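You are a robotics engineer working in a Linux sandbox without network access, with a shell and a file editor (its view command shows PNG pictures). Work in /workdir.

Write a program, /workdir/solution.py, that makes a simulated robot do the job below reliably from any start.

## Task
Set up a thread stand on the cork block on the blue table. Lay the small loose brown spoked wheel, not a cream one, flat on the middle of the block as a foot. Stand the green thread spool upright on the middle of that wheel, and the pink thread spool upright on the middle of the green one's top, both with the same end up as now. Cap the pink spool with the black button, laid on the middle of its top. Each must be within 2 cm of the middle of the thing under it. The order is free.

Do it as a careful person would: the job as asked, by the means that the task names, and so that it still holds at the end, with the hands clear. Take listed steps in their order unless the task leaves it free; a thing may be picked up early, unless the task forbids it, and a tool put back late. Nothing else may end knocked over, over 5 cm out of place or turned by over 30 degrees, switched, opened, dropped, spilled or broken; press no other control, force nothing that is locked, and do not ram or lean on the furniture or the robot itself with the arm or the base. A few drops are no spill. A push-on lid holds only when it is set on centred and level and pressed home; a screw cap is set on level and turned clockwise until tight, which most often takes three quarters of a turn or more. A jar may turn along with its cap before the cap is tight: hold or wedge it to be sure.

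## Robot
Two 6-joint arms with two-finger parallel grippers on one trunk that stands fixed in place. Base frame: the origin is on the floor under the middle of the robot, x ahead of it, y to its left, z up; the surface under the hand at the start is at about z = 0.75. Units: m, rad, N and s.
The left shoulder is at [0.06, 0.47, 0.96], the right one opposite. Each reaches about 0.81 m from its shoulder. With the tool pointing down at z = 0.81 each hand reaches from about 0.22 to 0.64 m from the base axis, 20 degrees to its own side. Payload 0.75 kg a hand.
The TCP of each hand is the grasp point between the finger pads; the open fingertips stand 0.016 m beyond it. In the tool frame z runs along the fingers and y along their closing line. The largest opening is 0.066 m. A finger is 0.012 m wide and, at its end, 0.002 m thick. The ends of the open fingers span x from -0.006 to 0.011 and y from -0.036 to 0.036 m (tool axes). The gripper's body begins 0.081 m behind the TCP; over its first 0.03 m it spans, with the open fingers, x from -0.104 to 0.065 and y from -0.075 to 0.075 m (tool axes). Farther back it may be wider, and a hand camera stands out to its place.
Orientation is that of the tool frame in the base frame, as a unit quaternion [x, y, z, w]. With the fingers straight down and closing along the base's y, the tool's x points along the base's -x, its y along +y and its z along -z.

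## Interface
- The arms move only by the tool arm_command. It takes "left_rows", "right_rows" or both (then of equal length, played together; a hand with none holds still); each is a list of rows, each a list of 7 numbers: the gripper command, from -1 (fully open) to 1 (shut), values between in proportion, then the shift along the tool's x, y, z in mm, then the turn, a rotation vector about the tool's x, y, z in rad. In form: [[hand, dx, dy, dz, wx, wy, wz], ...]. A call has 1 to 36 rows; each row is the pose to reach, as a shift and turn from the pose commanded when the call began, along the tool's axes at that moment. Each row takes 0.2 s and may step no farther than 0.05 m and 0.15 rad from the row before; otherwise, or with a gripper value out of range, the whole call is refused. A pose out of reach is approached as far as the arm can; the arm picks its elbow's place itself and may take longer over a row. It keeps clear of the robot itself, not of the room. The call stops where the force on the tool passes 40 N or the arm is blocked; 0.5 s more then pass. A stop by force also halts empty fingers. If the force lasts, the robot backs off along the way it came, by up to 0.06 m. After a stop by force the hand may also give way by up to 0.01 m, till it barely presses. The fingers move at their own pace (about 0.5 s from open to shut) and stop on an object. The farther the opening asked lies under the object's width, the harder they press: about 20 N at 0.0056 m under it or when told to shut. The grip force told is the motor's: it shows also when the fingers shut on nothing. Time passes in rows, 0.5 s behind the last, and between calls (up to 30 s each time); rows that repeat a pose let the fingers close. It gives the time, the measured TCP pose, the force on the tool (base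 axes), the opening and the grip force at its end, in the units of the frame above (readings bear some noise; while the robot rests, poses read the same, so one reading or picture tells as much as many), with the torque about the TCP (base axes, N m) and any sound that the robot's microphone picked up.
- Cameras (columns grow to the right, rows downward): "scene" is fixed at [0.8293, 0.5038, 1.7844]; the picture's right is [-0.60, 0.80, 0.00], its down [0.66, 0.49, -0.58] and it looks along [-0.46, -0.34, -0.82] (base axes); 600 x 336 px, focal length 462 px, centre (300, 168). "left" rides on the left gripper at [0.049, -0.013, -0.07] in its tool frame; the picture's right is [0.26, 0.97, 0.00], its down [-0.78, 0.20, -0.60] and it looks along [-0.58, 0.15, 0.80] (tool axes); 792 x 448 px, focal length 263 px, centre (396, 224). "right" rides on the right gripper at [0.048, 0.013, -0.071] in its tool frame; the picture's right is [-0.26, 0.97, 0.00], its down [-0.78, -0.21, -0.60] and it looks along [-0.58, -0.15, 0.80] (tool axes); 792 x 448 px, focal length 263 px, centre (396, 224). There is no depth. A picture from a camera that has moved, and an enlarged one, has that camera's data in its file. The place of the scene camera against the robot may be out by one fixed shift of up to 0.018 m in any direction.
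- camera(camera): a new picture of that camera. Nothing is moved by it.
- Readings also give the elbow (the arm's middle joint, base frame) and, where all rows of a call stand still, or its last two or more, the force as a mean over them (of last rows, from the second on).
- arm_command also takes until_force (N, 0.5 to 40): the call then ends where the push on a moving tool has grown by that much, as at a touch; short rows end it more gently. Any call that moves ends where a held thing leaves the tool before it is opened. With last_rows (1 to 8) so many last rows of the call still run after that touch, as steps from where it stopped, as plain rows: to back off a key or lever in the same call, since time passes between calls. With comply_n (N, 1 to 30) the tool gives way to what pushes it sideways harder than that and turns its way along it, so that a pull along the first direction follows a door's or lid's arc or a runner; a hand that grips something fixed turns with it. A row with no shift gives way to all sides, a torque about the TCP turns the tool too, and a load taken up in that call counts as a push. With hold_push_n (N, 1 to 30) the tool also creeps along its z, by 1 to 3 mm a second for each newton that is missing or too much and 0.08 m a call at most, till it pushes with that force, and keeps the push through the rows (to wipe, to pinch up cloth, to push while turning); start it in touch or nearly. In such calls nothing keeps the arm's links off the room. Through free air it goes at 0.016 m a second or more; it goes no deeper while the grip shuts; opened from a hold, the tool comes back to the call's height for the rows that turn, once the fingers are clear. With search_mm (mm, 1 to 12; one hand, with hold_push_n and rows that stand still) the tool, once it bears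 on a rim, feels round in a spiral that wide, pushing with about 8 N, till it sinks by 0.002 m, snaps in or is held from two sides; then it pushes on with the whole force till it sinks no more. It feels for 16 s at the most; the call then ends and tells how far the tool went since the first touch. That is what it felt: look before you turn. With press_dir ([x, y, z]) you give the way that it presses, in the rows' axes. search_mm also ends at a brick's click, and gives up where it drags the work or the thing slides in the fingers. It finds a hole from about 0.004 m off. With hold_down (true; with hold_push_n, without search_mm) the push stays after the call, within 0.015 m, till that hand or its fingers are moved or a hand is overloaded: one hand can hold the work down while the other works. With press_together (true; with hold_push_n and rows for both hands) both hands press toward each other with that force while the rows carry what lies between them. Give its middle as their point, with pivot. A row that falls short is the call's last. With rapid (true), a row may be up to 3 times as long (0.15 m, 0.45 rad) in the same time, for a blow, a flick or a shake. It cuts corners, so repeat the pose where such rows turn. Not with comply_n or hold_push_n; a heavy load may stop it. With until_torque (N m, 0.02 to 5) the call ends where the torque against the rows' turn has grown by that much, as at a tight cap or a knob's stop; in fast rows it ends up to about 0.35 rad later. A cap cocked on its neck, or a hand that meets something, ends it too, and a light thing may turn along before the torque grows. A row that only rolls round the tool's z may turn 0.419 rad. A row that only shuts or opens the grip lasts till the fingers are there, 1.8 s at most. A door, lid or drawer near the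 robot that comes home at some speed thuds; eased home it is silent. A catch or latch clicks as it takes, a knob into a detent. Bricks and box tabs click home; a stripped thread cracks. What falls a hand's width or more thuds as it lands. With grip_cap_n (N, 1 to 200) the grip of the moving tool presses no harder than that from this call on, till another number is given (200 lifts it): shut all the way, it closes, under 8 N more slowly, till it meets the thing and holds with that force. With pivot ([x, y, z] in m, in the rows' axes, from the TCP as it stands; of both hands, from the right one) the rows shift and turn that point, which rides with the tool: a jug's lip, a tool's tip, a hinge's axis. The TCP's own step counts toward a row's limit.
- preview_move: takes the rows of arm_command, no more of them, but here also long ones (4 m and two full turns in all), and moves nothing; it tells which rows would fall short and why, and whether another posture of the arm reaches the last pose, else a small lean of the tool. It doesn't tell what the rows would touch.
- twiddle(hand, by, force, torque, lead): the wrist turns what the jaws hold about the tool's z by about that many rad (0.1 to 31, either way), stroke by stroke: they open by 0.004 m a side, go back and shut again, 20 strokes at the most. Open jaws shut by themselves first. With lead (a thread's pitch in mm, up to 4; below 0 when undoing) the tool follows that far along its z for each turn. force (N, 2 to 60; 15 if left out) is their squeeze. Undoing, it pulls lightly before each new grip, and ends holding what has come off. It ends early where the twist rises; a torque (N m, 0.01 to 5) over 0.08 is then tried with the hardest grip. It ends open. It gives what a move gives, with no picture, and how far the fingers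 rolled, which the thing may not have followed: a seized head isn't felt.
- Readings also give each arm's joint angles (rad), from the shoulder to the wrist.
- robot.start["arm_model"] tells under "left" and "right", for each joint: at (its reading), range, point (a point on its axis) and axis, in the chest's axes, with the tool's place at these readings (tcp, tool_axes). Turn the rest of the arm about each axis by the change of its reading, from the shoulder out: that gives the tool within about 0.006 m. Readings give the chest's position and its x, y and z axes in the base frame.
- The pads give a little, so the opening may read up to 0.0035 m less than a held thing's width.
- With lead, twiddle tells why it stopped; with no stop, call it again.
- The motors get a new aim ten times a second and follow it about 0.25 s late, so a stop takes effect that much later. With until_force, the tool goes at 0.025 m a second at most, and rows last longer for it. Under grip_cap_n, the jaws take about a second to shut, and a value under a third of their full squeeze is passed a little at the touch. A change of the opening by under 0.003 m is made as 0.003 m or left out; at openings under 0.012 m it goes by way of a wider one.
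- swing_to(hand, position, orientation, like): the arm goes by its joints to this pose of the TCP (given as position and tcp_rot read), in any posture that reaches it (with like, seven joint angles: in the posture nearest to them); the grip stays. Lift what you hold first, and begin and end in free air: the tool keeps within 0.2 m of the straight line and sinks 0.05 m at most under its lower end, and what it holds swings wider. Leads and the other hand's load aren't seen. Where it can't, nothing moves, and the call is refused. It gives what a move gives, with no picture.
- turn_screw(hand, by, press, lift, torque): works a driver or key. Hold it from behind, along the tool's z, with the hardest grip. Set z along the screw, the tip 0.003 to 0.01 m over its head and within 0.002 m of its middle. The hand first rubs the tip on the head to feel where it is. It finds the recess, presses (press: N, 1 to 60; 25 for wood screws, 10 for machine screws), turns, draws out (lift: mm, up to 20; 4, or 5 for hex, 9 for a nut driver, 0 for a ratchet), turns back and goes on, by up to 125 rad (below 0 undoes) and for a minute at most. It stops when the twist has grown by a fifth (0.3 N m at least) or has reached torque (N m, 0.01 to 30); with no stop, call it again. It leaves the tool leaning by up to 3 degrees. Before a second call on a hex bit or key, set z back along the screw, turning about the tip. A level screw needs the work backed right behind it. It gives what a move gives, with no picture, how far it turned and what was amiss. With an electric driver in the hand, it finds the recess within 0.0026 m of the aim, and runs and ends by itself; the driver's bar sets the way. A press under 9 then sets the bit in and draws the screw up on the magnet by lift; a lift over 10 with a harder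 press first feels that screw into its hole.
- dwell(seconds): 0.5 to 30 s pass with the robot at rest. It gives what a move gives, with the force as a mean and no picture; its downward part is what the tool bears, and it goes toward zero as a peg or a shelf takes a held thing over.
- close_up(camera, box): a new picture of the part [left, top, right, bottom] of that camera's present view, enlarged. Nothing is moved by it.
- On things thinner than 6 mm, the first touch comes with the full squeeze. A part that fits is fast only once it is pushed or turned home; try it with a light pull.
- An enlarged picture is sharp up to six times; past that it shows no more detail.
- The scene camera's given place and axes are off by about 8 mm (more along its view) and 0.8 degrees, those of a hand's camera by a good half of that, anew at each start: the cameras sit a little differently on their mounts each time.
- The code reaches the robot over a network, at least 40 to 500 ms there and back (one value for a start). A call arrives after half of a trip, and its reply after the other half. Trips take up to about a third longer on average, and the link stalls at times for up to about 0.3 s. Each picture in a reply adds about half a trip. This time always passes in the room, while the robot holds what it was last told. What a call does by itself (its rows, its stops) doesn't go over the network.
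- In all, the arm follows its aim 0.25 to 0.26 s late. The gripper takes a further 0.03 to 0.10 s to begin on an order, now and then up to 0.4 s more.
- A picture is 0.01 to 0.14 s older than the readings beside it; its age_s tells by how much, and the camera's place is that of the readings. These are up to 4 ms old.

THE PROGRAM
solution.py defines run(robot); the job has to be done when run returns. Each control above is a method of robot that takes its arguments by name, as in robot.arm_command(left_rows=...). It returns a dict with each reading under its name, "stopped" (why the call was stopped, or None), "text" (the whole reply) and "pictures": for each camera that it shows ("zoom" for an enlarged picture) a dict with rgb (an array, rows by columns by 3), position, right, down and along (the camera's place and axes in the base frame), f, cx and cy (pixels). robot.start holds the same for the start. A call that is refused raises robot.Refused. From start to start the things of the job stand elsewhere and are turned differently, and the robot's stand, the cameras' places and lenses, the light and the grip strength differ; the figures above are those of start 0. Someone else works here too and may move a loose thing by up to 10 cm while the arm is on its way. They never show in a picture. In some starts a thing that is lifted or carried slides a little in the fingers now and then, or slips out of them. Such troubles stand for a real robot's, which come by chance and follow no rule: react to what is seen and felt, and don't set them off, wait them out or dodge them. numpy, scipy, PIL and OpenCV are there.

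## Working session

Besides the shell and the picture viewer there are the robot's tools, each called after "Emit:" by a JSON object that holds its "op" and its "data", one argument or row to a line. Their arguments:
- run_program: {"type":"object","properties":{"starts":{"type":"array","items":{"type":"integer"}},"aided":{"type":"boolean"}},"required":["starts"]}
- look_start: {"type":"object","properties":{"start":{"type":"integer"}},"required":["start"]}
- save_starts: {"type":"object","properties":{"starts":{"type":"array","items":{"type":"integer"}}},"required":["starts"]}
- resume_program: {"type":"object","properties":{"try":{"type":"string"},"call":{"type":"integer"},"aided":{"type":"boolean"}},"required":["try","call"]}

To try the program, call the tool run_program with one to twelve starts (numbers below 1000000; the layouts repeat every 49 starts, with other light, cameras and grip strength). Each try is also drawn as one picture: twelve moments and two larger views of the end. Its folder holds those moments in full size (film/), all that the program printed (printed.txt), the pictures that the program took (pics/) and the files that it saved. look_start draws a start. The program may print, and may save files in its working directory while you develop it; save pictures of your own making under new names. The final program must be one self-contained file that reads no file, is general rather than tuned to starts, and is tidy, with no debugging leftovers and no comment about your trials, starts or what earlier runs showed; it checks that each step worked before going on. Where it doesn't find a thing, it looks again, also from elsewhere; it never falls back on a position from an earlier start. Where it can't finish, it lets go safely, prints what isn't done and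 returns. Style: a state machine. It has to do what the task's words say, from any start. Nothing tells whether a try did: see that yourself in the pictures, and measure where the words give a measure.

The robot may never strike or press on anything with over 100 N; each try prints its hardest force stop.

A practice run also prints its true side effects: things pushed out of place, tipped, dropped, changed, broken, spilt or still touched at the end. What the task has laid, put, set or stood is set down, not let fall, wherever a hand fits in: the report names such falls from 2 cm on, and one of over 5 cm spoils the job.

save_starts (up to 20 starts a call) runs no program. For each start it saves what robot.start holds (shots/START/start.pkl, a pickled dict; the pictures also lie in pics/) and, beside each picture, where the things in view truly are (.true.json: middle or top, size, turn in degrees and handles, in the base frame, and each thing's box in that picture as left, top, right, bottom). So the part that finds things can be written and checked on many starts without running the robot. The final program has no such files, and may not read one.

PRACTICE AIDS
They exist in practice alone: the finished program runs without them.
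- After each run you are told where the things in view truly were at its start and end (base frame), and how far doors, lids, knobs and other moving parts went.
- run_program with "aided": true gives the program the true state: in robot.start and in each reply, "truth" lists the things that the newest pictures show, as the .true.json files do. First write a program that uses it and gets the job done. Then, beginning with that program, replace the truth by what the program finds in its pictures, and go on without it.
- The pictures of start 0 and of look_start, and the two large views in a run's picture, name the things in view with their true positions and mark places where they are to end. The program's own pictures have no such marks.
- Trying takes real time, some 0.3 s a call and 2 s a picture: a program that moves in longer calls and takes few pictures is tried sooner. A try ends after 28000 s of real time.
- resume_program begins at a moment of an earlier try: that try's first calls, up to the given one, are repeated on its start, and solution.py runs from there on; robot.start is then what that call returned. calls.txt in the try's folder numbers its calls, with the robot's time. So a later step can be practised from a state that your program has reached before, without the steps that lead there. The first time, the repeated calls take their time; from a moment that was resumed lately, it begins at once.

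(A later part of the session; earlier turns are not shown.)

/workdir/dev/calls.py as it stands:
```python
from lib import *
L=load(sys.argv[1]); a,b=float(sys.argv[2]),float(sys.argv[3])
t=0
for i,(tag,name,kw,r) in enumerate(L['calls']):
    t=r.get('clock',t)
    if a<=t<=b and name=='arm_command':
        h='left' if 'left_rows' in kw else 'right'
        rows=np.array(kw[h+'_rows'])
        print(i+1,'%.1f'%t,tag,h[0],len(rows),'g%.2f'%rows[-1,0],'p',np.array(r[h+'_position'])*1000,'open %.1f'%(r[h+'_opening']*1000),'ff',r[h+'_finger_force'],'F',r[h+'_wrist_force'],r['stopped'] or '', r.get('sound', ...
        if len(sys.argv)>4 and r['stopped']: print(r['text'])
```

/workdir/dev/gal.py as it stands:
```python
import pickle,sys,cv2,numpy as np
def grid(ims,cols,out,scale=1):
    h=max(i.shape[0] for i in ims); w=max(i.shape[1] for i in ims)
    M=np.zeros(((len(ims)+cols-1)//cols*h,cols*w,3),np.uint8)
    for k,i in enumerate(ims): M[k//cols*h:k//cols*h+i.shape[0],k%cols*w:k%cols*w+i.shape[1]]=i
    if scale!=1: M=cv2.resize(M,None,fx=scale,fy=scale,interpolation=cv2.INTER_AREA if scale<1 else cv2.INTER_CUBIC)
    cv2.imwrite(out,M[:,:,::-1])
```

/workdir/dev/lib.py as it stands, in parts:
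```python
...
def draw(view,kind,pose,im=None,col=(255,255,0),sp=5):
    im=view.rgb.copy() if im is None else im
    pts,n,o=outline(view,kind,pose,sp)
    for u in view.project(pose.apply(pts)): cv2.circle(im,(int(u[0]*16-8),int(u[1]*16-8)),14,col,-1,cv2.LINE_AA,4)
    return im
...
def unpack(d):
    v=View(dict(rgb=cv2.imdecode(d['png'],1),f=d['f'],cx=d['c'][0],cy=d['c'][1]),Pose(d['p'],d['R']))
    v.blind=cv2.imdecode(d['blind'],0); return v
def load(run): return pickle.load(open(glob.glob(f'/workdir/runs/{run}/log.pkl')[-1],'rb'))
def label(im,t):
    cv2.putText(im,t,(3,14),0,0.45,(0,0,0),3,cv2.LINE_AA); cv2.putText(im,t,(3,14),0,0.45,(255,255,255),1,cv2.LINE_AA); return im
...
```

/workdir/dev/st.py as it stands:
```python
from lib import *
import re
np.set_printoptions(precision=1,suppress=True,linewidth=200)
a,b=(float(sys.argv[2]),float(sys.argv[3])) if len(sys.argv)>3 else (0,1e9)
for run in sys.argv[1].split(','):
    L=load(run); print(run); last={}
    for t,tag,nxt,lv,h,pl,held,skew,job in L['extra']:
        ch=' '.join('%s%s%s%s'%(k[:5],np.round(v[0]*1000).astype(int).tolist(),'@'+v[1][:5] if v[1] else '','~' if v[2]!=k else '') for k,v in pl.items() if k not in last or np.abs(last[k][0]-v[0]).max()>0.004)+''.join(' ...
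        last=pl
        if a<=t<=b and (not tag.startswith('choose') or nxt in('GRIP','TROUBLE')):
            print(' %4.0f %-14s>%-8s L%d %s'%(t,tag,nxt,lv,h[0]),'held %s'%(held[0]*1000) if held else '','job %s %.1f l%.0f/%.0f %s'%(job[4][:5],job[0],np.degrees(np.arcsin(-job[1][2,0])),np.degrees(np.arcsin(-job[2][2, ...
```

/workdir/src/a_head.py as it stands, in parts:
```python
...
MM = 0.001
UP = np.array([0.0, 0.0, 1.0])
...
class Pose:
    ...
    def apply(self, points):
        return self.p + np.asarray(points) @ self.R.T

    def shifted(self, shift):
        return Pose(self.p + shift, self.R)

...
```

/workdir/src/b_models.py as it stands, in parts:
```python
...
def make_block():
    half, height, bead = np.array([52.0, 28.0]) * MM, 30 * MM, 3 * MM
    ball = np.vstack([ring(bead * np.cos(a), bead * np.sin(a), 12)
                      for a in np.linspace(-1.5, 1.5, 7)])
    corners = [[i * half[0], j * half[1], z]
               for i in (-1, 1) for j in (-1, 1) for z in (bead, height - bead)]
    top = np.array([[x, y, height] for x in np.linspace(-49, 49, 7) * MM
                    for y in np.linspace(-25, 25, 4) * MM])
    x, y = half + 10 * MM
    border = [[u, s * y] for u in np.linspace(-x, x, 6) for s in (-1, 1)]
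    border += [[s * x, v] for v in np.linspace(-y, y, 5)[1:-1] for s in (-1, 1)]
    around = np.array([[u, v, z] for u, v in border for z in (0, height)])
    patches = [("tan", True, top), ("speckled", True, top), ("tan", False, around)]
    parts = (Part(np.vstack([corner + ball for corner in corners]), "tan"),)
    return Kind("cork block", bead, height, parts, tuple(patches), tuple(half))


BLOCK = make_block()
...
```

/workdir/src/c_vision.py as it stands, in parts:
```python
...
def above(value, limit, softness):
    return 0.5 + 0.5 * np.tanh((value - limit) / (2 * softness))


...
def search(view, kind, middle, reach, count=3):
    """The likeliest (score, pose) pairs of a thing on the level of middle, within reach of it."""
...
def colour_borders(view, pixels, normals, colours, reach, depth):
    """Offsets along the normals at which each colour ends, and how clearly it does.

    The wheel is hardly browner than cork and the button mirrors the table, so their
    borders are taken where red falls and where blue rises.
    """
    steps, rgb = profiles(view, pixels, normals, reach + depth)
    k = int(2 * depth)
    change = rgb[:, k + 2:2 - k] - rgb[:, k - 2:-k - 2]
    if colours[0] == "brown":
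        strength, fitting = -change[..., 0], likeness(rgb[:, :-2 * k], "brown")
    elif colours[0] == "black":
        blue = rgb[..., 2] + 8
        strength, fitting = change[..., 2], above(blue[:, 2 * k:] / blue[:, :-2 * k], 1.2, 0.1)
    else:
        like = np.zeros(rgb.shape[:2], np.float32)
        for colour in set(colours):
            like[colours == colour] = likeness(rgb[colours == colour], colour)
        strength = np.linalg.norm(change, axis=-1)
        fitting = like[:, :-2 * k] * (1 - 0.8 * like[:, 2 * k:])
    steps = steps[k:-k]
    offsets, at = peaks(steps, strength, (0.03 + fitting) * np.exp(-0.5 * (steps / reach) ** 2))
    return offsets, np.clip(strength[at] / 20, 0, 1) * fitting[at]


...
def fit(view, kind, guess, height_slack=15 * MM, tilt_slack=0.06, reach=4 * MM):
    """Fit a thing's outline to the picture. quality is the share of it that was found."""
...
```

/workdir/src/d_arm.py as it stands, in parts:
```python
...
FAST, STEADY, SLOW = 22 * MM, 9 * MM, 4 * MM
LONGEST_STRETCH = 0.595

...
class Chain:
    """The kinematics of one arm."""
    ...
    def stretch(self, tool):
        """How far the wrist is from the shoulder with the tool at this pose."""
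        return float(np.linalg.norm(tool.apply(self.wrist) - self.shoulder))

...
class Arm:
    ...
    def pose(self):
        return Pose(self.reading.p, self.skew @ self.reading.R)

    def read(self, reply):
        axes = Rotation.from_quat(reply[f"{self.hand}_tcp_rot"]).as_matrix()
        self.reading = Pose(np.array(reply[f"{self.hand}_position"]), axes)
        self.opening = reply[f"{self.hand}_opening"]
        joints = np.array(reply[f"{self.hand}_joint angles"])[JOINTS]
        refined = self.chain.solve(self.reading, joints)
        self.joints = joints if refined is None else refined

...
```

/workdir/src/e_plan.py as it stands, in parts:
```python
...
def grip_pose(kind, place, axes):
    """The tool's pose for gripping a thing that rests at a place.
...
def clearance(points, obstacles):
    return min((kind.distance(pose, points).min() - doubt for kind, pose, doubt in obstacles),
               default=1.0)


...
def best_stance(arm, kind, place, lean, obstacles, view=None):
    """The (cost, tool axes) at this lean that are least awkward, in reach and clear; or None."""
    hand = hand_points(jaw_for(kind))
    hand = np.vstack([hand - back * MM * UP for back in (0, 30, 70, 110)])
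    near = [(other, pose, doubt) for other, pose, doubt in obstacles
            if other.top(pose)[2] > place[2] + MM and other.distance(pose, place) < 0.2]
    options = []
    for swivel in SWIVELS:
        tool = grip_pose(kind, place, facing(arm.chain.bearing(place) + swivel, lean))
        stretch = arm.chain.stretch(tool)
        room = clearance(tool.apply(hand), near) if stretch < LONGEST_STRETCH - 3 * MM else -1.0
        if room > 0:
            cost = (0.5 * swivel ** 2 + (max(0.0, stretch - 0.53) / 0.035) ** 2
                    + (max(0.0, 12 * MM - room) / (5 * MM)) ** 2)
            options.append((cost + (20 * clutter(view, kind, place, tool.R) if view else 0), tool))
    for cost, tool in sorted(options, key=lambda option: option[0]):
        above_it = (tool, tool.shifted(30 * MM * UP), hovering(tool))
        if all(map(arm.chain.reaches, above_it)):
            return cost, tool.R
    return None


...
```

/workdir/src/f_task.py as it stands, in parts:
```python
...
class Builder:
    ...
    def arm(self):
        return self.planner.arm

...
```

View /workdir/view/m0.png

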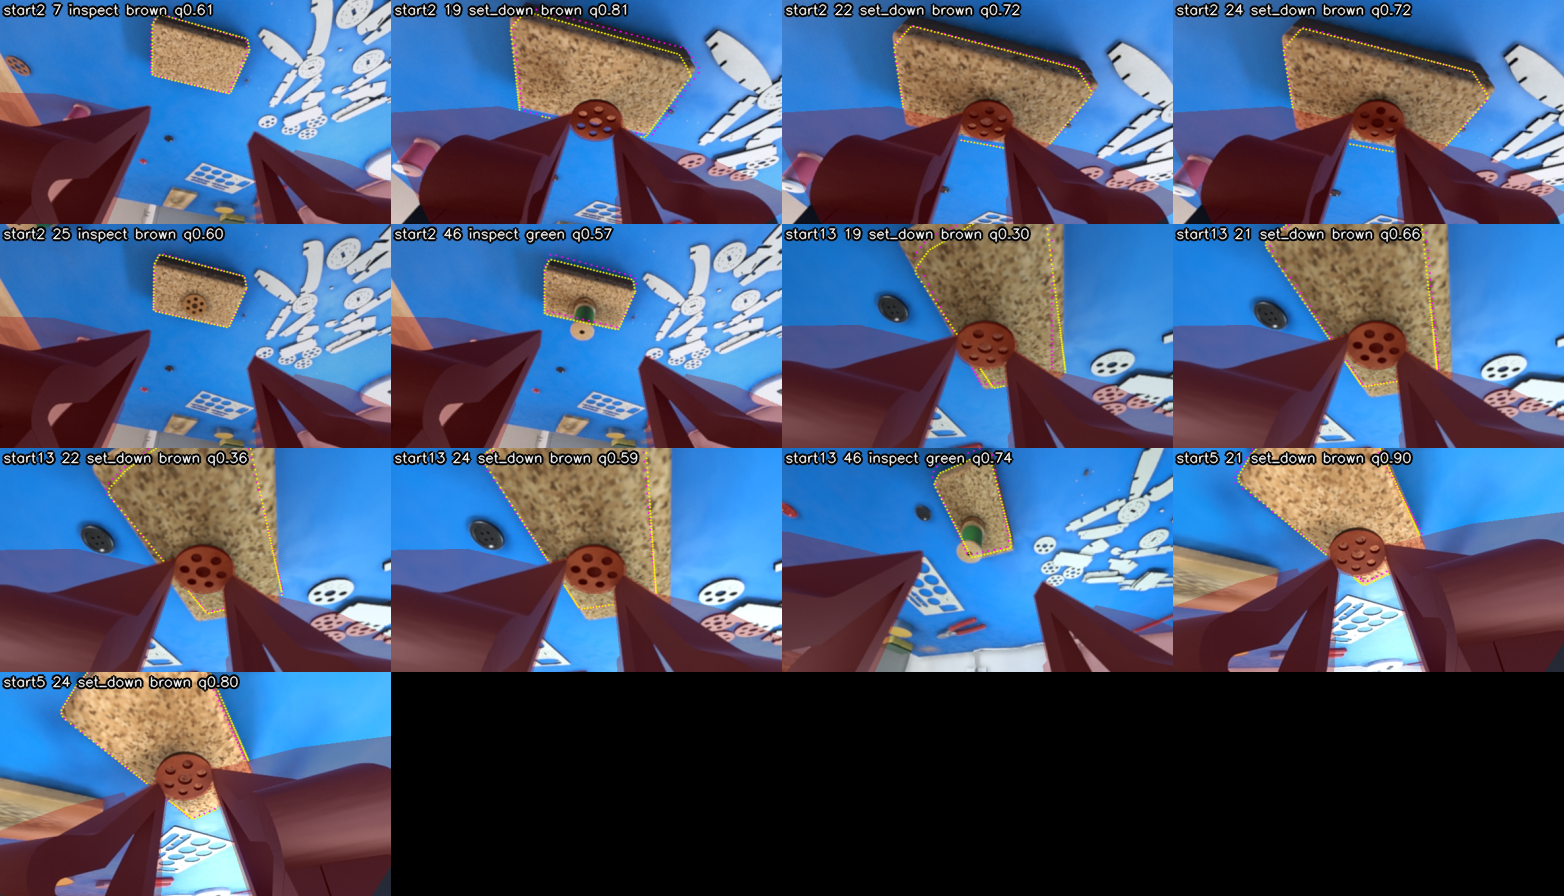

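```bash
cd /workdir && python - <<'E'
import re
p='src/c_vision.py'; s=open(p).read()
s=s.replace('''    The wheel is hardly browner than cork and the button mirrors the table, so their
    borders are taken where red falls and where blue rises.
    """''','''    The wheel is hardly browner than cork and the button mirrors the table, so their
    borders are taken where red falls and where blue rises. The block is speckled and
    shades its own sides, so its border is where the table's colour begins.
    """''')
s=s.replace('''    else:
        like = np.zeros(rgb.shape[:2], np.float32)''','''    elif colours[0] == "cork":
        table = above(np.log((rgb[..., 2] + 8) / (rgb[..., 0] + 8)), 0.3, 0.06)
        strength = change[..., 2] - change[..., 0]
        fitting = table[:, 2 * k:] * (1 - table[:, :-2 * k])
    else:
        like = np.zeros(rgb.shape[:2], np.float32)''')
open(p,'w').write(s)
p='src/b_models.py'; s=open(p).read()
s=s.replace('''for corner in corners]), "tan"),)''','''for corner in corners]), "cork"),)''')
open(p,'w').write(s)
E
cd dev && cat > blk2.py <<'E'
from lib import *
import re
ims=[]
for run in sys.argv[1].split(','):
  L=load(run)
  for i,f in enumerate(L['fits']):
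    t=f"{i} {f['tag']} | {f['kind']}"
    if re.search(sys.argv[2],t) and 'png' in f['view'] and f['kind']=='cork block' and f['q']>0.28:
        v=unpack(f['view']); im=v.rgb.copy(); im[v.blind>0]=im[v.blind>0]*0.7+[50,0,0]
        k=dict(f['k']); k['reach']=0.008
        r=fit(v,BLOCK,Pose(*f['guess']),*f['a'],**k)
        draw(v,BLOCK,Pose(*f['guess']),im,(255,0,255),9); draw(v,BLOCK,r.pose,im)
        print(run[4:],t,'q%.2f>%.2f'%(f['q'],r.quality),f['pose'][0]*1000,r.pose.p*1000,'tilt',np.degrees(r.pose.R[:2,2]),'sd',np.sqrt(np.diag(r.doubt))[:3]*1000)
        ims.append(label(cv2.resize(im[:340,100:692],None,fx=0.66,fy=0.66,interpolation=cv2.INTER_AREA),f"{run[4:]} {i} {f['tag'][:26]} q{r.quality:.2f}"))
grid(ims[:16],4,'/workdir/view/m0.png')
E
python blk2.py 009_start2,009_start13 "^([0-9]|[1-4][0-9]) (inspect|set_down)"; python blk2.py 009_start13,009_start9,009_start5,009_start8,009_start12 "inspect|set_down" | cut -c1-170 | head -70;  python blk2.py 009_start2,009_start13 "^([0-9]|[1-4][0-9]) (inspect|set_down)" >/dev/null
```

```text
start2 7 inspect brown | cork block q0.61>0.98 [399.06 165.42 750.93] [398.96 165.49 750.81] tilt [-0.48 -0.33] sd [0.56 0.49 0.76]
start2 19 set_down brown | cork block q0.81>0.92 [399.5  160.07 749.56] [395.66 163.28 749.52] tilt [0.24 0.19] sd [0.21 0.19 0.32]
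start2 22 set_down brown | cork block q0.72>0.90 [399.94 160.08 749.39] [395.48 163.9  749.39] tilt [ 0.16 -0.07] sd [0.22 0.2  0.45]
start2 24 set_down brown | cork block q0.72>0.89 [400.06 159.8  749.46] [395.55 163.59 749.48] tilt [0.07 0.17] sd [0.22 0.21 0.39]
start2 25 inspect brown | cork block q0.60>0.99 [394.61 166.6  750.6 ] [394.69 166.53 750.26] tilt [-0.02 -0.21] sd [0.63 0.53 0.84]
start2 46 inspect green | cork block q0.57>0.92 [394.37 166.42 750.9 ] [394.6  166.3  750.32] tilt [ 0.26 -0.41] sd [0.67 0.56 0.9 ]
start13 5 inspect brown | cork block q0.81>1.00 [515.59  46.58 738.23] [512.77  52.81 750.07] tilt [1.63 0.36] sd [0.61 0.44 1.16]
start13 18 set_down brown | cork block q0.54>0.39 [518.1   50.66 737.12] [518.08  51.17 738.12] tilt [-0.08  0.02] sd [0.38 2.12 3.92]
start13 19 set_down brown | cork block q0.30>0.32 [528.69  54.63 739.79] [532.32  49.45 738.68] tilt [-0.12  0.02] sd [1.93 1.54 2.26]
start13 21 set_down brown | cork block q0.66>0.44 [517.29  49.2  737.73] [517.22  48.8  737.18] tilt [-0.01  0.01] sd [0.33 2.58 3.98]
start13 22 set_down brown | cork block q0.36>0.09 [523.69  54.24 737.41] [521.8   53.79 737.35] tilt [0.03 0.03] sd [1.13 1.39 3.82]
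start13 24 set_down brown | cork block q0.59>0.44 [517.19  50.11 737.84] [517.1   49.99 737.76] tilt [0.07 0.  ] sd [0.52 2.47 3.98]
start13 25 set_down brown | cork block q0.35>0.10 [523.26  54.84 738.31] [524.37  54.14 738.01] tilt [0.02 0.02] sd [1.15 1.32 3.91]
start13 26 inspect brown | cork block q0.81>0.99 [521.57  50.08 742.62] [519.49  54.45 751.69] tilt [ 0.17 -0.05] sd [0.63 0.36 1.18]
start13 46 inspect green | cork block q0.74>0.86 [517.01  51.99 739.7 ] [515.15  56.64 749.74] tilt [ 1.16 -0.28] sd [0.57 0.35 1.24]
start13 5 inspect brown | cork block q0.81>1.00 [515.59  46.58 738.23] [512.77  52.81 750.07] tilt [1.63 0.36] sd [0.61 0.44 1.16]
start13 18 set_down brown | cork block q0.54>0.39 [518.1   50.66 737.12] [518.08  51.17 738.12] tilt [-0.08  0.02] sd [0.38 2.12 3.92]
start13 19 set_down brown | cork block q0.30>0.32 [528.69  54.63 739.79] [532.32  49.45 738.68] tilt [-0.12  0.02] sd [1.93 1.54 2.26]
start13 21 set_down brown | cork block q0.66>0.44 [517.29  49.2  737.73] [517.22  48.8  737.18] tilt [-0.01  0.01] sd [0.33 2.58 3.98]
start13 22 set_down brown | cork block q0.36>0.09 [523.69  54.24 737.41] [521.8   53.79 737.35] tilt [0.03 0.03] sd [1.13 1.39 3.82]
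start13 24 set_down brown | cork block q0.59>0.44 [517.19  50.11 737.84] [517.1   49.99 737.76] tilt [0.07 0.  ] sd [0.52 2.47 3.98]
start13 25 set_down brown | cork block q0.35>0.10 [523.26  54.84 738.31] [524.37  54.14 738.01] tilt [0.02 0.02] sd [1.15 1.32 3.91]
start13 26 inspect brown | cork block q0.81>0.99 [521.57  50.08 742.62] [519.49  54.45 751.69] tilt [ 0.17 -0.05] sd [0.63 0.36 1.18]
start13 46 inspect green | cork block q0.74>0.86 [517.01  51.99 739.7 ] [515.15  56.64 749.74] tilt [ 1.16 -0.28] sd [0.57 0.35 1.24]
start13 64 inspect pink | cork block q0.69>0.86 [517.95  50.72 740.16] [515.73  55.64 750.28] tilt [1.25 0.  ] sd [0.6  0.38 1.29]
start13 71 inspect black | cork block q0.63>0.86 [515.16  53.37 749.3 ] [514.7   52.65 750.21] tilt [ 1.65 -1.32] sd [0.49 0.66 0.96]
start13 100 inspect black | cork block q0.59>0.87 [517.44  51.52 750.01] [517.2   51.13 750.44] tilt [ 0.71 -0.99] sd [0.46 0.64 0.91]
start13 101 inspect black | cork block q0.40>0.53 [462.84  56.31 751.7 ] [480.69  54.3  751.52] tilt [0.23 0.1 ] sd [2.64 1.34 1.91]
start9 6 inspect brown | cork block q0.83>0.99 [307.38  -0.56 749.96] [307.58  -0.8  749.52] tilt [-0.31 -1.04] sd [0.42 0.48 1.  ]
start9 15 inspect brown | cork block q0.75>0.99 [305.28   2.08 749.41] [305.4    1.48 748.76] tilt [ 0.11 -1.84] sd [0.44 0.52 1.05]
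start9 32 inspect brown | cork block q0.77>0.99 [305.97   1.65 749.21] [306.09   1.31 748.91] tilt [-0.15 -1.67] sd [0.45 0.54 1.07]
start9 49 set_down brown | cork block q0.99>0.94 [303.39  -1.65 747.51] [302.99  -1.77 748.16] tilt [ 0.2 -0.3] sd [0.69 0.28 0.8 ]
start9 52 set_down brown | cork block q1.00>0.91 [303.38  -1.34 747.4 ] [302.66  -1.64 748.49] tilt [ 0.11 -0.14] sd [0.67 0.27 0.8 ]
start9 54 set_down brown | cork block q0.98>0.90 [303.71  -1.9  747.66] [303.    -2.16 748.7 ] tilt [ 0.12 -0.12] sd [0.66 0.26 0.78]
start9 55 inspect brown | cork block q0.71>0.99 [300.82  -1.03 749.41] [300.98  -1.43 749.02] tilt [-0.22 -1.82] sd [0.38 0.6  1.16]
start9 61 inspect green | cork block q0.73>0.99 [294.89   0.38 748.53] [295.01  -0.38 747.9 ] tilt [ 0.85 -2.54] sd [0.39 0.55 1.11]
start9 222 inspect green | cork block q0.67>0.91 [302.77  -1.12 749.69] [303.    -1.64 749.18] tilt [ 0.16 -1.33] sd [0.43 0.6  1.19]
start9 240 inspect pink | cork block q0.60>0.86 [304.84   0.69 749.21] [304.99   0.08 748.53] tilt [ 0.23 -1.66] sd [0.39 0.57 1.29]
start9 241 inspect pink | cork block q0.32>0.48 [279.39  35.15 749.87] [280.19  22.73 748.99] tilt [ 0.1  -0.14] sd [ 6.03  2.37 13.26]
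start9 246 inspect black | cork block q0.81>0.83 [290.81   5.42 755.48] [290.79   5.34 755.43] tilt [ 1.19 -1.25] sd [0.33 0.59 1.23]
start9 268 inspect black | cork block q0.84>0.86 [303.17  -5.11 754.35] [303.24  -5.15 754.19] tilt [-0.49  1.27] sd [0.44 0.46 1.02]
start5 5 inspect brown | cork block q0.83>0.98 [522.84 -23.25 744.73] [520.77 -23.87 747.85] tilt [0.69 1.24] sd [0.44 0.58 1.35]
start5 21 set_down brown | cork block q0.90>0.91 [518.95 -21.65 746.31] [517.43 -21.16 748.42] tilt [0.72 1.02] sd [0.22 0.25 0.52]
start5 24 set_down brown | cork block q0.80>0.91 [517.42 -20.95 748.02] [517.47 -21.   747.95] tilt [0.52 0.93] sd [0.2  0.22 0.42]
start5 26 set_down brown | cork block q0.82>0.90 [517.79 -20.35 748.01] [517.83 -20.35 747.99] tilt [0.23 0.38] sd [0.21 0.21 0.41]
start5 27 inspect brown | cork block q0.89>0.99 [515.71 -18.96 749.02] [515.85 -18.82 748.92] tilt [1.98 0.87] sd [0.47 0.62 1.33]
start5 30 inspect green | cork block q0.96>0.99 [518.01 -26.54 751.94] [518.12 -26.58 751.94] tilt [-1.07  0.58] sd [0.54 0.56 0.78]
start5 54 inspect green | cork block q0.80>0.91 [515.29 -24.8  750.56] [515.34 -24.74 750.67] tilt [-0.22  0.22] sd [0.53 0.53 0.8 ]
start5 58 inspect pink | cork block q0.86>0.99 [516.35 -17.95 749.62] [516.56 -17.74 749.4 ] tilt [1.33 0.54] sd [0.51 0.66 1.42]
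start5 76 inspect pink | cork block q0.73>0.86 [515.52 -17.74 749.71] [515.68 -17.6  749.68] tilt [1.35 1.06] sd [0.46 0.64 1.77]
start5 77 inspect pink | cork block q0.36>0.12 [ 618.58 -111.28  748.51] [ 623.14 -111.53  751.15] tilt [0.01 0.02] sd [3.13 1.53 7.86]
start5 86 inspect black | cork block q0.76>0.86 [515.29 -18.46 749.24] [515.5  -18.28 749.3 ] tilt [1.27 1.12] sd [0.48 0.61 1.64]
start5 87 inspect black | cork block q0.31>0.11 [ 617.47 -111.85  749.6 ] [ 622.11 -111.93  751.47] tilt [0.03 0.  ] sd [3.46 1.69 8.93]
start5 129 inspect black | cork block q0.76>0.85 [517.31 -19.86 749.26] [517.5  -19.69 749.58] tilt [1.09 0.43] sd [0.46 0.61 1.74]
start5 130 inspect black | cork block q0.35>0.09 [ 616.72 -116.14  750.83] [ 617.56 -116.03  750.23] tilt [ 0. -0.] sd [ 4.69  2.21 14.76]
start8 5 inspect brown | cork block q1.00>1.00 [524.57  16.9  752.85] [524.53  16.98 753.04] tilt [1.11 0.63] sd [0.65 0.6  1.16]
start8 19 set_down brown | cork block q0.92>0.97 [525.03  19.75 751.39] [525.05  19.79 751.39] tilt [0.18 0.38] sd [0.24 0.24 0.35]
start8 21 set_down brown | cork block q0.93>0.94 [526.01  20.46 751.1 ] [526.02  20.44 751.03] tilt [-0.27  0.36] sd [0.19 0.25 0.36]
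start8 23 set_down brown | cork block q0.88>0.94 [525.69  20.43 751.5 ] [525.72  20.5  751.57] tilt [-0.31 -0.13] sd [0.18 0.37 0.53]
start8 24 inspect brown | cork block q1.00>0.99 [525.83  20.86 752.02] [525.79  20.93 752.17] tilt [ 1.01 -0.19] sd [0.54 0.48 1.04]
start8 41 inspect green | cork block q0.90>0.90 [524.85  20.41 751.83] [524.79  20.46 751.93] tilt [1.39 0.21] sd [0.56 0.48 1.1 ]
start8 59 inspect pink | cork block q0.85>0.87 [524.11  20.93 751.61] [524.1   20.96 751.67] tilt [1.49 0.07] sd [0.58 0.49 1.17]
start8 60 inspect pink | cork block q0.59>0.51 [628.17 -90.69 765.05] [627.23 -90.16 765.96] tilt [-0.85  0.23] sd [5.22 3.27 4.53]
start8 65 inspect black | cork block q0.78>0.82 [517.61  21.19 750.9 ] [517.42  20.51 752.25] tilt [2.8  0.46] sd [0.44 0.56 1.24]
start8 66 inspect black | cork block q0.32>0.12 [ 608.81 -113.61  747.35] [ 612.39 -113.39  751.57] tilt [0.01 0.42] sd [ 1.9   0.77 14.38]
start8 93 inspect black | cork block q0.83>0.86 [523.15  17.4  753.13] [523.17  17.29 753.24] tilt [1.7  0.15] sd [0.48 0.41 1.17]
start12 5 inspect brown | cork block q0.82>0.99 [386.09 192.94 751.91] [385.88 192.98 752.11] tilt [0.29 0.6 ] sd [0.6  0.41 0.83]
start12 19 set_down brown | cork block q0.89>0.88 [384.1  194.66 749.74] [384.06 194.7  749.67] tilt [ 0.17 -0.09] sd [0.22 0.22 0.63]
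start12 22 set_down brown | cork block q0.74>0.87 [384.91 193.79 749.83] [384.85 193.97 749.99] tilt [0.2  0.12] sd [0.24 0.33 0.7 ]
start12 24 set_down brown | cork block q0.73>0.81 [385.03 193.79 749.52] [385.07 194.14 750.04] tilt [0.04 0.05] sd [0.22 0.38 0.63]
start12 25 inspect brown | cork block q0.87>0.99 [385.64 195.29 751.45] [385.61 195.28 751.45] tilt [0.11 0.35] sd [0.66 0.49 0.84]
start12 42 inspect green | cork block q0.78>0.90 [385.57 194.75 751.33] [385.53 194.69 751.14] tilt [0.25 0.23] sd [0.67 0.52 0.89]
start12 49 inspect pink | cork block q0.78>0.89 [386.52 195.99 751.31] [386.58 195.94 751.08] tilt [-0.17 -0.14] sd [0.69 0.5  0.89]
start12 69 inspect pink | cork block q0.78>0.89 [384.56 194.68 751.17] [384.52 194.66 751.01] tilt [0.45 0.24] sd [0.66 0.51 0.88]
start12 89 inspect black | cork block q0.81>0.90 [383.22 193.35 751.13] [383.2  193.34 750.89] tilt [1.   0.78] sd [0.66 0.51 0.88]
```

```bash
cd /workdir/dev && python calls.py 009_start5 300 350 1 | cut -c1-900; cat > fs.py <<'E'
from lib import *
rows=[]
for run in sys.argv[1].split(','):
    L=load(run); ch={h:Chain(L['start'],h) for h in('left','right')}
    for tag,name,kw,r in L['calls']:
        if name=='arm_command':
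            h='left' if 'left_rows' in kw else 'right'
            P=Pose(np.array(r[h+'_position']),Rotation.from_quat(r[h+'_tcp_rot']).as_matrix())
            q=np.array(r[h+'_joint angles'])
            rows.append((ch[h].stretch(P),np.linalg.norm(r[h+'_wrist_force']),q[3],q[5],bool(r['stopped'])))
R=np.array(rows)
for a in np.arange(0.25,0.62,0.02):
    m=(R[:,0]>=a)&(R[:,0]<a+0.02)
    if m.any(): print('%.2f n%3d F med %.1f p90 %.1f max %.1f  q3 %.2f stops %d'%(a,m.sum(),np.median(R[m,1]),np.percentile(R[m,1],90),R[m,1].max(),R[m,2].mean(),R[m,4].sum()))
E
python fs.py 009_start2,009_start5,009_start8,009_start9,009_start12,009_start13,008_start0,008_start8
```

```text
159 300.0 grip black r 13 g-0.07 p [437.9 -98.7 779.7] open 35.7 ff 0.0 F [0.5, -0.4, 0.2]  
161 302.9 grip black r 9 g-0.07 p [438.9 -96.1 769.2] open 35.7 ff 0.0 F [0.5, 0.9, -1.2]  
163 305.7 grip black r 8 g-0.07 p [440.9 -93.5 767. ] open 35.7 ff 0.5 F [4.0, 5.6, -0.9]  
165 308.1 grip black r 7 g-0.07 p [439.1 -95.7 768.9] open 35.7 ff 0.0 F [7.2, 8.2, -3.0]  
167 310.6 grip black r 7 g-0.07 p [440.5 -94.3 767.1] open 35.7 ff 0.4 F [-6.4, -8.0, 1.2]  
169 313.1 grip black r 7 g-0.07 p [440.8 -95.9 769.5] open 35.7 ff 0.1 F [5.9, 7.1, -2.4]  
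171 315.8 grip black r 8 g-0.07 p [441.  -95.2 766.9] open 35.7 ff 0.0 F [-0.7, -1.5, 1.4]  
173 318.3 grip black r 7 g-0.07 p [438.8 -97.  767.8] open 35.7 ff 0.1 F [1.6, 1.6, -0.1]  
175 320.8 grip black r 7 g-0.07 p [441.  -94.5 767. ] open 35.7 ff 0.1 F [-4.4, -4.8, 0.7]  
177 322.8 grip black r 4 g1.00 p [442.1 -93.5 767.4] open 20.4 ff 27.3 F [7.0, 7.7, 0.0]  
179 325.8 grip black r 9 g1.00 p [441.3 -93.4 788.1] open 20.4 ff 27.5 F [-2.9, -1.4, -2.0]  
181 329.5 carry black r 13 g1.00 p [439.6 -92.3 913.4] open 20.4 ff 28.2 F [3.8, 5.4, -1.2]  
182 333.7 carry black r 17 g1.00 p [518.5 -10.7 917.4] open 20.4 ff 28.3 F [-12.2, -12.2, -3.5]  
184 335.8 set_down black r 7 g1.00 p [518.4 -10.7 906.4] open 20.4 ff 28.3 F [16.9, 16.8, 4.7] stopped in row 5 (right hand): the force on the tool passed its limit at 40 N (the readings are from after the stop); the commanded pose is now the measured one 
clock: 335.8
left_position: [0.2619, 0.4702, 1.0385]
left_tcp_rot: [0.014, 1.0, -0.01, 0.008]
left_wrist_force: [-0.6, -0.6, -0.7]
left_ft_torque: [0.0, -0.01, 0.0]
left_opening: 0.066
left_finger_force: 0.1
left_joint angles: [-0.023, -0.532, 0.0, 2.138, 0.019, 1.522, -0.052]
left_elbow: [-0.0409, 0.468, 1.2491]
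right_position: [0.5184, -0.0107, 0.9064]
right_tcp_rot: [-0.41, 0.895, 0.055, 0.167]
right_wrist_force: [16.9, 16.8, 4.7]
right_ft_torque: [-0.34, 0.23, -0.04]
right_opening: 0.0204
right_finger_force: 28.3
right_joint angles: [0.792, 0.962, 0.0, 0.571, -0.017, 1.255, -0.065]
right_elbow: [0.257, -0.271, 1.0831]
right joints allow a turn about the tool's z of: [3.142, -2.967]
chest position: [-0.0001, 0.0001, 0.9598]
chest axes: [[1.0, 0.0, 0.0], [0.0, 1.0, 0.0], [0.0, 0.0, 1.0]]
stops so far: 1, the hardest at 40 N
stopped in row 5 (right hand): the force on the tool passed its limit at 40 N (the readings are from after the stop); the commanded pose is now the measured one
185 340.2 carry black r 17 g1.00 p [441.  -93.8 909.9] open 20.4 ff 28.3 F [8.9, 7.6, 2.3]  
187 346.4 set_down black r 25 g1.00 p [441.1 -92.9 791.8] open 20.4 ff 28.0 F [-2.8, -1.7, -0.8]  
188 348.8 set_down black r 8 g1.00 p [441.1 -94.5 776.4] open 20.4 ff 27.6 F [-5.8, -5.7, -0.5]  
0.25 n  7 F med 2.7 p90 4.9 max 5.2  q3 2.44 stops 0
0.27 n 16 F med 4.8 p90 6.6 max 14.3  q3 2.39 stops 0
0.29 n 10 F med 3.5 p90 7.3 max 7.7  q3 2.30 stops 0
0.31 n 21 F med 4.4 p90 7.4 max 8.4  q3 2.22 stops 0
0.33 n 50 F med 3.8 p90 5.9 max 8.4  q3 2.14 stops 0
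0.35 n186 F med 4.3 p90 8.5 max 11.6  q3 2.07 stops 0
0.37 n159 F med 4.4 p90 7.4 max 14.9  q3 1.98 stops 0
0.39 n108 F med 4.4 p90 10.1 max 17.9  q3 1.90 stops 0
0.41 n 68 F med 4.5 p90 9.1 max 15.4  q3 1.80 stops 0
0.43 n 39 F med 3.2 p90 8.7 max 13.7  q3 1.71 stops 0
0.45 n108 F med 5.4 p90 10.6 max 14.5  q3 1.61 stops 1
0.47 n 65 F med 5.6 p90 11.7 max 14.0  q3 1.51 stops 0
0.49 n101 F med 6.0 p90 12.6 max 16.1  q3 1.38 stops 1
0.51 n 65 F med 7.4 p90 13.6 max 16.4  q3 1.28 stops 0
0.53 n149 F med 7.9 p90 17.1 max 26.0  q3 1.13 stops 0
0.55 n159 F med 10.4 p90 19.1 max 23.7  q3 0.99 stops 0
0.57 n 71 F med 15.3 p90 24.9 max 32.8  q3 0.78 stops 0
0.59 n 12 F med 21.3 p90 27.8 max 29.0  q3 0.51 stops 1
```

```bash
cd /workdir/dev && cat t4.py; python st.py 009_start5,009_start8,009_start12,009_start13 | grep -E "job|start"
```

```text
from lib import *
for s in range(int(sys.argv[1]),int(sys.argv[2])):
    st=pickle.load(open(f'/workdir/shots/{s}/start.pkl','rb'))
    T=truth(json.load(open(glob.glob(f'/workdir/shots/{s}/pics/*scene.true.json')[0])))
    class R: start=st
    arms=[Arm(R,'left'),Arm(R,'right')]; lay=Layout(); pl=Planner(arms,lay)
    pl.table=View(st['pictures']['scene'],camera_pose(st['pictures']['scene']))
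    for t in lay.things: t.pose=T[t.kind]
    out=''; t0=time.time()
    for _ in range(8):
        if lay.level==5: break
        thing,job=pl.next_job()
        if job is None: out+=' NONE '+thing.name; break
        pl.arm=job.arm
        lk=len(lookouts(job.arm,thing.pose.p,obstacles_for(job.arm,lay.poses()))),len(lookouts(job.arm,lay.block.top,obstacles_for(job.arm,lay.poses())))
        out+=' | %s %s c%.1f l%.0f%s%s'%(thing.name[:5],job.arm.hand[0],job.cost,np.degrees(np.arcsin(-job.take[2,0])),' ASIDE' if job.spot is not None else '',' NOLOOK' if min(lk)==0 else '')
        thing.pose=Pose(job.onto.top if job.spot is None else job.spot); thing.rests_on=job.onto
    print(s,'%.1fs'%(time.time()-t0),out)
009_start5
   36 choose brown  >GRIP     L1 r  job brown 4.1 l21/21  
  122 choose green  >GRIP     L2 l  job green 2.8 l33/33  
  199 choose pink   >GRIP     L3 r  job pink  1.9 l27/27  
  257 choose black  >GRIP     L4 r  job black 5.3 l21/21  
  288 choose black  >GRIP     L4 r  job black 5.3 l21/21  
  368 choose black  >GRIP     L4 r  job black 5.3 l21/21  
009_start8
   36 choose brown  >GRIP     L1 l  job brown 5.5 l27/27  
  103 choose green  >GRIP     L2 l  job green 1.8 l27/27  
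  162 choose pink   >GRIP     L3 l  job pink  2.1 l27/27  
  241 choose black  >GRIP     L4 r  job black 8.3 l33/33  
009_start12
   33 choose brown  >GRIP     L1 l  job brown 0.0 l-0/-0  
   86 choose green  >GRIP     L2 l  job green 0.3 l8/8  
  139 choose pink   >GRIP     L3 l  job pink  1.7 l-0/-0  
  169 choose pink   >GRIP     L3 l  job pink  0.0 l8/8  
  223 choose black  >GRIP     L4 l  job black 8.5 l-20/-20  
009_start13
   38 choose brown  >GRIP     L1 l  job brown 6.1 l15/15  
  112 choose green  >GRIP     L2 l  job green 1.3 l27/27  
  176 choose pink   >GRIP     L3 l  job pink  1.4 l27/27  
  262 choose black  >GRIP     L4 r  job black 9.4 l33/33  
```

```bash
cd /workdir && python - <<'E'
p='src/e_plan.py'; s=open(p).read()
s=s.replace('''        stretch = arm.chain.stretch(tool)
        room = clearance(tool.apply(hand), near) if stretch < LONGEST_STRETCH - 3 * MM else -1.0
        if room > 0:
            cost = (0.5 * swivel ** 2 + (max(0.0, stretch - 0.53) / 0.035) ** 2''','''        stretch = arm.chain.stretch(tool.shifted(30 * MM * UP))
        room = clearance(tool.apply(hand), near) if stretch < LONGEST_STRETCH else -1.0
        if room > 0:
            cost = (0.5 * swivel ** 2 + (max(0.0, stretch - 0.53) / 0.02) ** 2''')
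open(p,'w').write(s)
p='src/d_arm.py'; s=open(p).read()
s=s.replace("LONGEST_STRETCH = 0.595","LONGEST_STRETCH = 0.588")
open(p,'w').write(s)
p='dev/t4.py'; s=open(p).read()
s=s.replace("""        out+=' | %s %s c%.1f l%.0f%s%s'%(thing.name[:5],job.arm.hand[0],job.cost,np.degrees(np.arcsin(-job.take[2,0])),""","""        S=lambda p,R: job.arm.chain.stretch(grip_pose(thing.kind,p,R).shifted(0.03*UP))*1000
        out+=' | %s %s c%.1f l%.0f s%.0f/%.0f%s%s'%(thing.name[:3],job.arm.hand[0],job.cost,np.degrees(np.arcsin(-job.take[2,0])),S(thing.pose.p,job.take),S(job.onto.top if job.spot is None else job.spot,job.leave),""")
open(p,'w').write(s)
E
cd dev; nproc; (for a in 0 10 20 30; do python t4.py $a $((a+10)) > /tmp/t4_$a.txt & done; wait); cat /tmp/t4_{0,10,20,30}.txt
```

```text
2
0 5.1s  | bro l c1.3 l8 s377/489 | gre l c0.0 l8 s396/491 | pin l c0.0 l8 s513/500 | bla l c3.2 l21 s543/461
1 5.0s  | bro l c0.0 l-0 s527/463 | gre l c0.0 l8 s327/437 | pin l c0.0 l8 s518/448 | bla l c3.6 l21 s548/410
2 4.8s  | bro l c3.9 l21 s550/388 | gre l c0.3 l8 s437/437 | pin l c2.2 l33 s538/362 | bla l c6.4 l27 s557/388
3 4.0s  | bro r c4.0 l21 s409/538 | gre r c0.7 l21 s459/539 | pin r c1.4 l21 s312/547 | bla r c4.3 l21 s391/554
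4 3.7s  | bro l c4.0 l21 s323/551 | gre l c1.3 l27 s309/530 | pin l c1.3 l27 s414/538 | bla l c6.7 l27 s555/545
5 3.4s  | bro r c9.1 l27 s465/553 | gre l c4.7 l38 s487/548 | pin r c3.4 l33 s381/540 | bla r c7.5 l33 s453/546
6 5.3s  | bro r c4.0 l15 s494/548 | gre r c0.5 l21 s501/527 | pin r c0.6 l21 s411/535 | bla r c3.2 l21 s357/542
7 4.4s  | bro l c1.3 l-10 s312/491 | gre l c0.0 l8 s305/430 | pin l c0.0 l8 s471/442 | bla l c2.8 l21 s534/403
8 3.1s  | bro l c6.9 l27 s539/558 | gre l c2.5 l33 s349/539 | pin l c2.6 l33 s525/545 | bla r c12.6 l38 s486/561
9 4.7s  | bro l c2.6 l8 s425/510 | gre l c0.1 l8 s294/512 | pin l c3.4 l-0 s543/550 | bla r c1.4 l8 s518/529
10 7.2s  | bro l c6.5 l15 s447/518 | gre l c0.1 l15 s387/519 | pin l c0.1 l15 s474/528 | bla l c7.7 l33 s548/470
11 4.7s  | bro l c0.0 l-0 s532/444 | gre l c1.1 l15 s216/393 | pin l c0.0 l8 s440/430 | bla l c1.6 l15 s539/414
12 9.5s  | bro l c0.0 l-0 s331/436 | gre l c0.3 l8 s250/410 | bla l c7.3 l-10 s531/552 ASIDE | pin l c1.7 l8 s519/422 | bla l c1.1 l8 s546/431
13 3.9s  | bro l c7.5 l21 s517/549 | gre l c1.2 l27 s378/528 | pin l c1.2 l27 s459/536 | bla r c16.2 l38 s500/579
14 4.8s  | bro r c4.5 l15 s408/548 | gre l c2.7 l27 s327/542 | pin r c1.7 l21 s335/535 | bla r c3.2 l21 s366/543
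15 4.7s  | bro r c2.4 l15 s407/527 | gre l c7.6 l38 s344/565 | pin r c1.3 l15 s426/537 | bla r c2.0 l15 s369/545
16 3.9s  | bro r c6.2 l27 s287/540 | gre r c1.5 l27 s369/541 | pin r c2.0 l27 s402/548 | bla r c6.3 l27 s380/555
17 3.6s  | bro r c4.4 l15 s531/545 | gre r c2.3 l33 s542/482 | pin r c0.6 l21 s459/532 | bla r c3.0 l21 s404/540
18 3.8s  | bro l c6.2 l21 s564/472 | gre l c0.0 l8 s460/521 | pin l c0.5 l15 s542/505 | bla l c10.9 l38 s557/429
19 1.3s  | bro l c7.5 l33 s409/545 | gre l c2.7 l33 s366/545 | pin r c4.1 l38 s427/535 | bla r c8.9 l33 s378/558
20 5.9s  | bro r c3.0 l8 s519/545 | gre l c3.2 l33 s386/533 | pin r c1.1 l15 s395/530 | bla r c1.6 l15 s406/538
21 5.6s  | bro r c1.4 l-0 s430/541 | gre r c1.1 l15 s524/489 | pin r c0.0 l8 s374/524 | bla r c0.4 l8 s385/532
22 5.8s  | bro l c0.5 l-0 s454/544 | gre l c0.0 l8 s385/518 | pin l c0.0 l8 s530/527 | bla l c2.8 l21 s535/487
23 3.2s  | bro l c12.1 l38 s329/562 | gre l c5.7 l38 s427/562 | pin r c4.1 l38 s419/535 | bla r c8.8 l33 s473/558
24 5.1s  | bro l c2.0 l8 s298/516 | gre l c0.0 l8 s348/518 | pin l c0.0 l8 s531/527 | bla l c3.4 l21 s546/487
25 3.8s  | bro l c6.1 l27 s487/554 | gre l c2.1 l33 s445/535 | pin r c3.7 l33 s309/543 | bla r c7.8 l33 s414/548
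26 4.3s  | bro r c1.1 l-0 s536/500 | gre r c0.8 l21 s541/426 | pin r c0.0 l8 s451/484 | bla r c0.1 l-0 s389/519
27 4.0s  | bro l c2.1 l8 s480/494 | gre l c1.2 l-0 s221/526 | pin l c0.0 l8 s379/506 | bla l c0.7 l8 s541/514
28 3.8s  | bro r c2.7 l8 s357/437 | gre r c0.1 l15 s527/414 | pin r c0.0 l8 s328/450 | bla r c6.3 l-20 s436/531
29 4.9s  | bro l c0.5 l8 s437/524 | gre l c0.0 l8 s420/526 | pin l c0.1 l8 s529/535 | bla l c1.8 l15 s542/518
30 4.8s  | bro l c3.8 l21 s550/481 | gre l c0.0 l8 s417/529 | pin l c2.0 l33 s530/448 | bla r c17.3 l38 s543/577
31 5.0s  | bro r c3.1 l8 s332/497 | gre r c0.3 l15 s537/474 | pin r c0.0 l8 s400/509 | bla r c0.4 l8 s391/517
32 8.6s  | bro l c1.6 l8 s463/546 | gre l c0.1 l15 s423/522 | pin l c0.1 l15 s506/530 | bla l c5.4 l27 s548/494
33 4.3s  | bro r c8.8 l33 s379/548 | gre l c1.0 l8 s474/510 | pin r c4.3 l38 s440/539 | bla r c9.4 l33 s373/561
34 4.4s  | bro r c4.1 l8 s280/431 | gre r c0.1 l15 s532/408 | pin r c0.0 l8 s325/445 | bla r c0.0 l-0 s412/480
35 3.2s  | bro l c0.0 l-0 s503/484 | gre l c0.0 l8 s420/458 | pin l c2.0 l33 s532/377 | bla l c4.7 l21 s558/429
36 3.6s  | bro l c0.6 l-10 s381/495 | gre l c0.0 l8 s479/435 | pin l c0.4 l15 s454/420 | bla l c7.0 l27 s561/385
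37 3.7s  | bro r c5.5 l21 s478/548 | gre l c4.4 l38 s411/538 | pin r c2.3 l27 s378/536 | bla r c5.1 l27 s371/542
38 3.9s  | bro l c2.6 l15 s462/532 | gre l c0.2 l15 s383/533 | pin l c2.2 l33 s538/477 | bla r c9.1 l33 s354/549
39 4.0s  | bro l c0.4 l8 s449/520 | gre l c0.0 l8 s347/522 | pin l c1.0 l15 s517/505 | bla l c12.6 l38 s568/429
```

```bash
cd /workdir/dev && python st.py 009_start9 | head -60 | cut -c1-200; python show.py 009_start9 "set_down green.*wheel" 6 260
```

```text
009_start9
   16 prepare       >CHOOSE   L1 l   cork [311, -8, 750] brown[231, 88, 750] green[272, 226, 750] pink [249, -47, 750] black[429, -79, 750]
   30 inspect brown >CHOOSE   L1 l   cork [307, -4, 751] brown[228, 92, 751] green[268, 231, 751] pink [246, -42, 751] black[426, -74, 751]
   35 sight brown   >CHOOSE   L1 l   brown[223, 93, 751]
   35 choose brown  >GRIP     L1 l  job brown 3.1 l15/15  
   62 grip brown    >CARRY    L1 l held [ 6.3  0.2 17.2]   -brown
   69 carry brown   >TROUBLE  L1 l held [ 6.3  0.2 17.2]  
   76 recover brown >CHOOSE   L1 l   
   80 inspect brown >CHOOSE   L1 l   
   85 find brown    >CHOOSE   L1 l   brown[252, 39, 750]
   90 sight brown   >CHOOSE   L1 l   pink [239, -37, 750]
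   90 choose brown  >GRIP     L1 l  job brown 3.4 l8/8  
  118 grip brown    >CARRY    L1 l held [ 4.5 -0.  17.1]   -brown
  125 carry brown   >TROUBLE  L1 l held [ 4.5 -0.  17.1]  
  132 recover brown >CHOOSE   L1 l   
  135 inspect brown >CHOOSE   L1 l   brown[288, 19, 779]@cork 
  139 sight brown   >CHOOSE   L1 l   
  139 choose brown  >GRIP     L1 l  job brown 0.0 l-0/-0  
  163 grip brown    >CARRY    L1 l held [ 5.4  0.1 16.7]   -brown
  168 carry brown   >SET_DOWN L1 l held [ 5.4  0.1 16.7]  
  179 set_down brown>RELEASE  L1 l held [ 5.4  0.1 16.7]  
  184 release brown >CHOOSE   L2 l   brown[304, -2, 779]@cork 
  190 inspect brown >CHOOSE   L2 l   cork [301, -3, 749]
  197 sight green   >CHOOSE   L2 l   green[256, 233, 749]
  197 choose green  >GRIP     L2 l  job green 0.2 l8/8  
  206 grip green    >TROUBLE  L2 l   
  211 recover green >CHOOSE   L2 l   
  216 inspect green >CHOOSE   L2 l   cork [296, -2, 749] brown[297, -3, 779]@cork 
  222 sight green   >CHOOSE   L2 l   green[340, 216, 749]
  226 sight green   >CHOOSE   L2 l   green[347, 219, 749]
  226 choose green  >GRIP     L2 l  job green 0.0 l8/8  
  250 grip green    >CARRY    L2 l held [ 4.7  0.  39.9]   -green
  257 carry green   >SET_DOWN L2 l held [ 4.8  0.1 40. ]  
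  259 set_down green>TROUBLE  L2 l held [ 4.8  0.1 39.9]  
  259 recover green >CARRY    L2 l held [ 4.8  0.1 39.9]  
  265 carry green   >SET_DOWN L2 l held [ 4.7  0.  39.9]  
  278 set_down green>RELEASE  L2 l held [ 4.7  0.  39.9]  
  283 release green >CHOOSE   L2 l   green[353, 219, 749]
  289 sight green   >CHOOSE   L2 l   
  289 choose green  >GRIP     L2 l  job green 0.0 l8/8  
  309 grip green    >CARRY    L2 l held [ 7.   0.9 39.6]   -green
  317 carry green   >SET_DOWN L2 l held [ 7.   1.  39.7]  
  319 set_down green>TROUBLE  L2 l held [ 7.   1.  39.7]  
  319 recover green >CARRY    L2 l held [ 7.   1.  39.7]  
  324 carry green   >SET_DOWN L2 l held [ 7.   1.  39.6]  
  338 set_down green>RELEASE  L2 l held [ 7.   1.  39.6]  
  343 release green >CHOOSE   L2 l   green[355, 215, 749]
  349 sight green   >CHOOSE   L2 l   
  349 choose green  >GRIP     L2 l  job green 0.0 l8/8  
  369 grip green    >CARRY    L2 l held [ 8.   2.  39.4]   -green
  377 carry green   >SET_DOWN L2 l held [ 8.1  2.1 39.5]  
  379 set_down green>TROUBLE  L2 l held [ 8.   2.1 39.5]  
  379 recover green >CARRY    L2 l held [ 8.   2.1 39.5]  
  385 carry green   >SET_DOWN L2 l held [ 8.   2.1 39.4]  
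  398 set_down green>RELEASE  L2 l held [ 8.   2.1 39.4]  
  403 release green >CHOOSE   L2 l   green[358, 211, 749]
  409 sight green   >CHOOSE   L2 l   
  409 choose green  >GRIP     L2 l  job green 0.0 l8/8  
  432 grip green    >CARRY    L2 l held [ 4.9 -0.1 39.7]   -green
  439 carry green   >SET_DOWN L2 l held [ 4.9 -0.1 39.7]  
32Exception ignored on flushing sys.stdout:
BrokenPipeError: [Errno 32] Broken pipe
```

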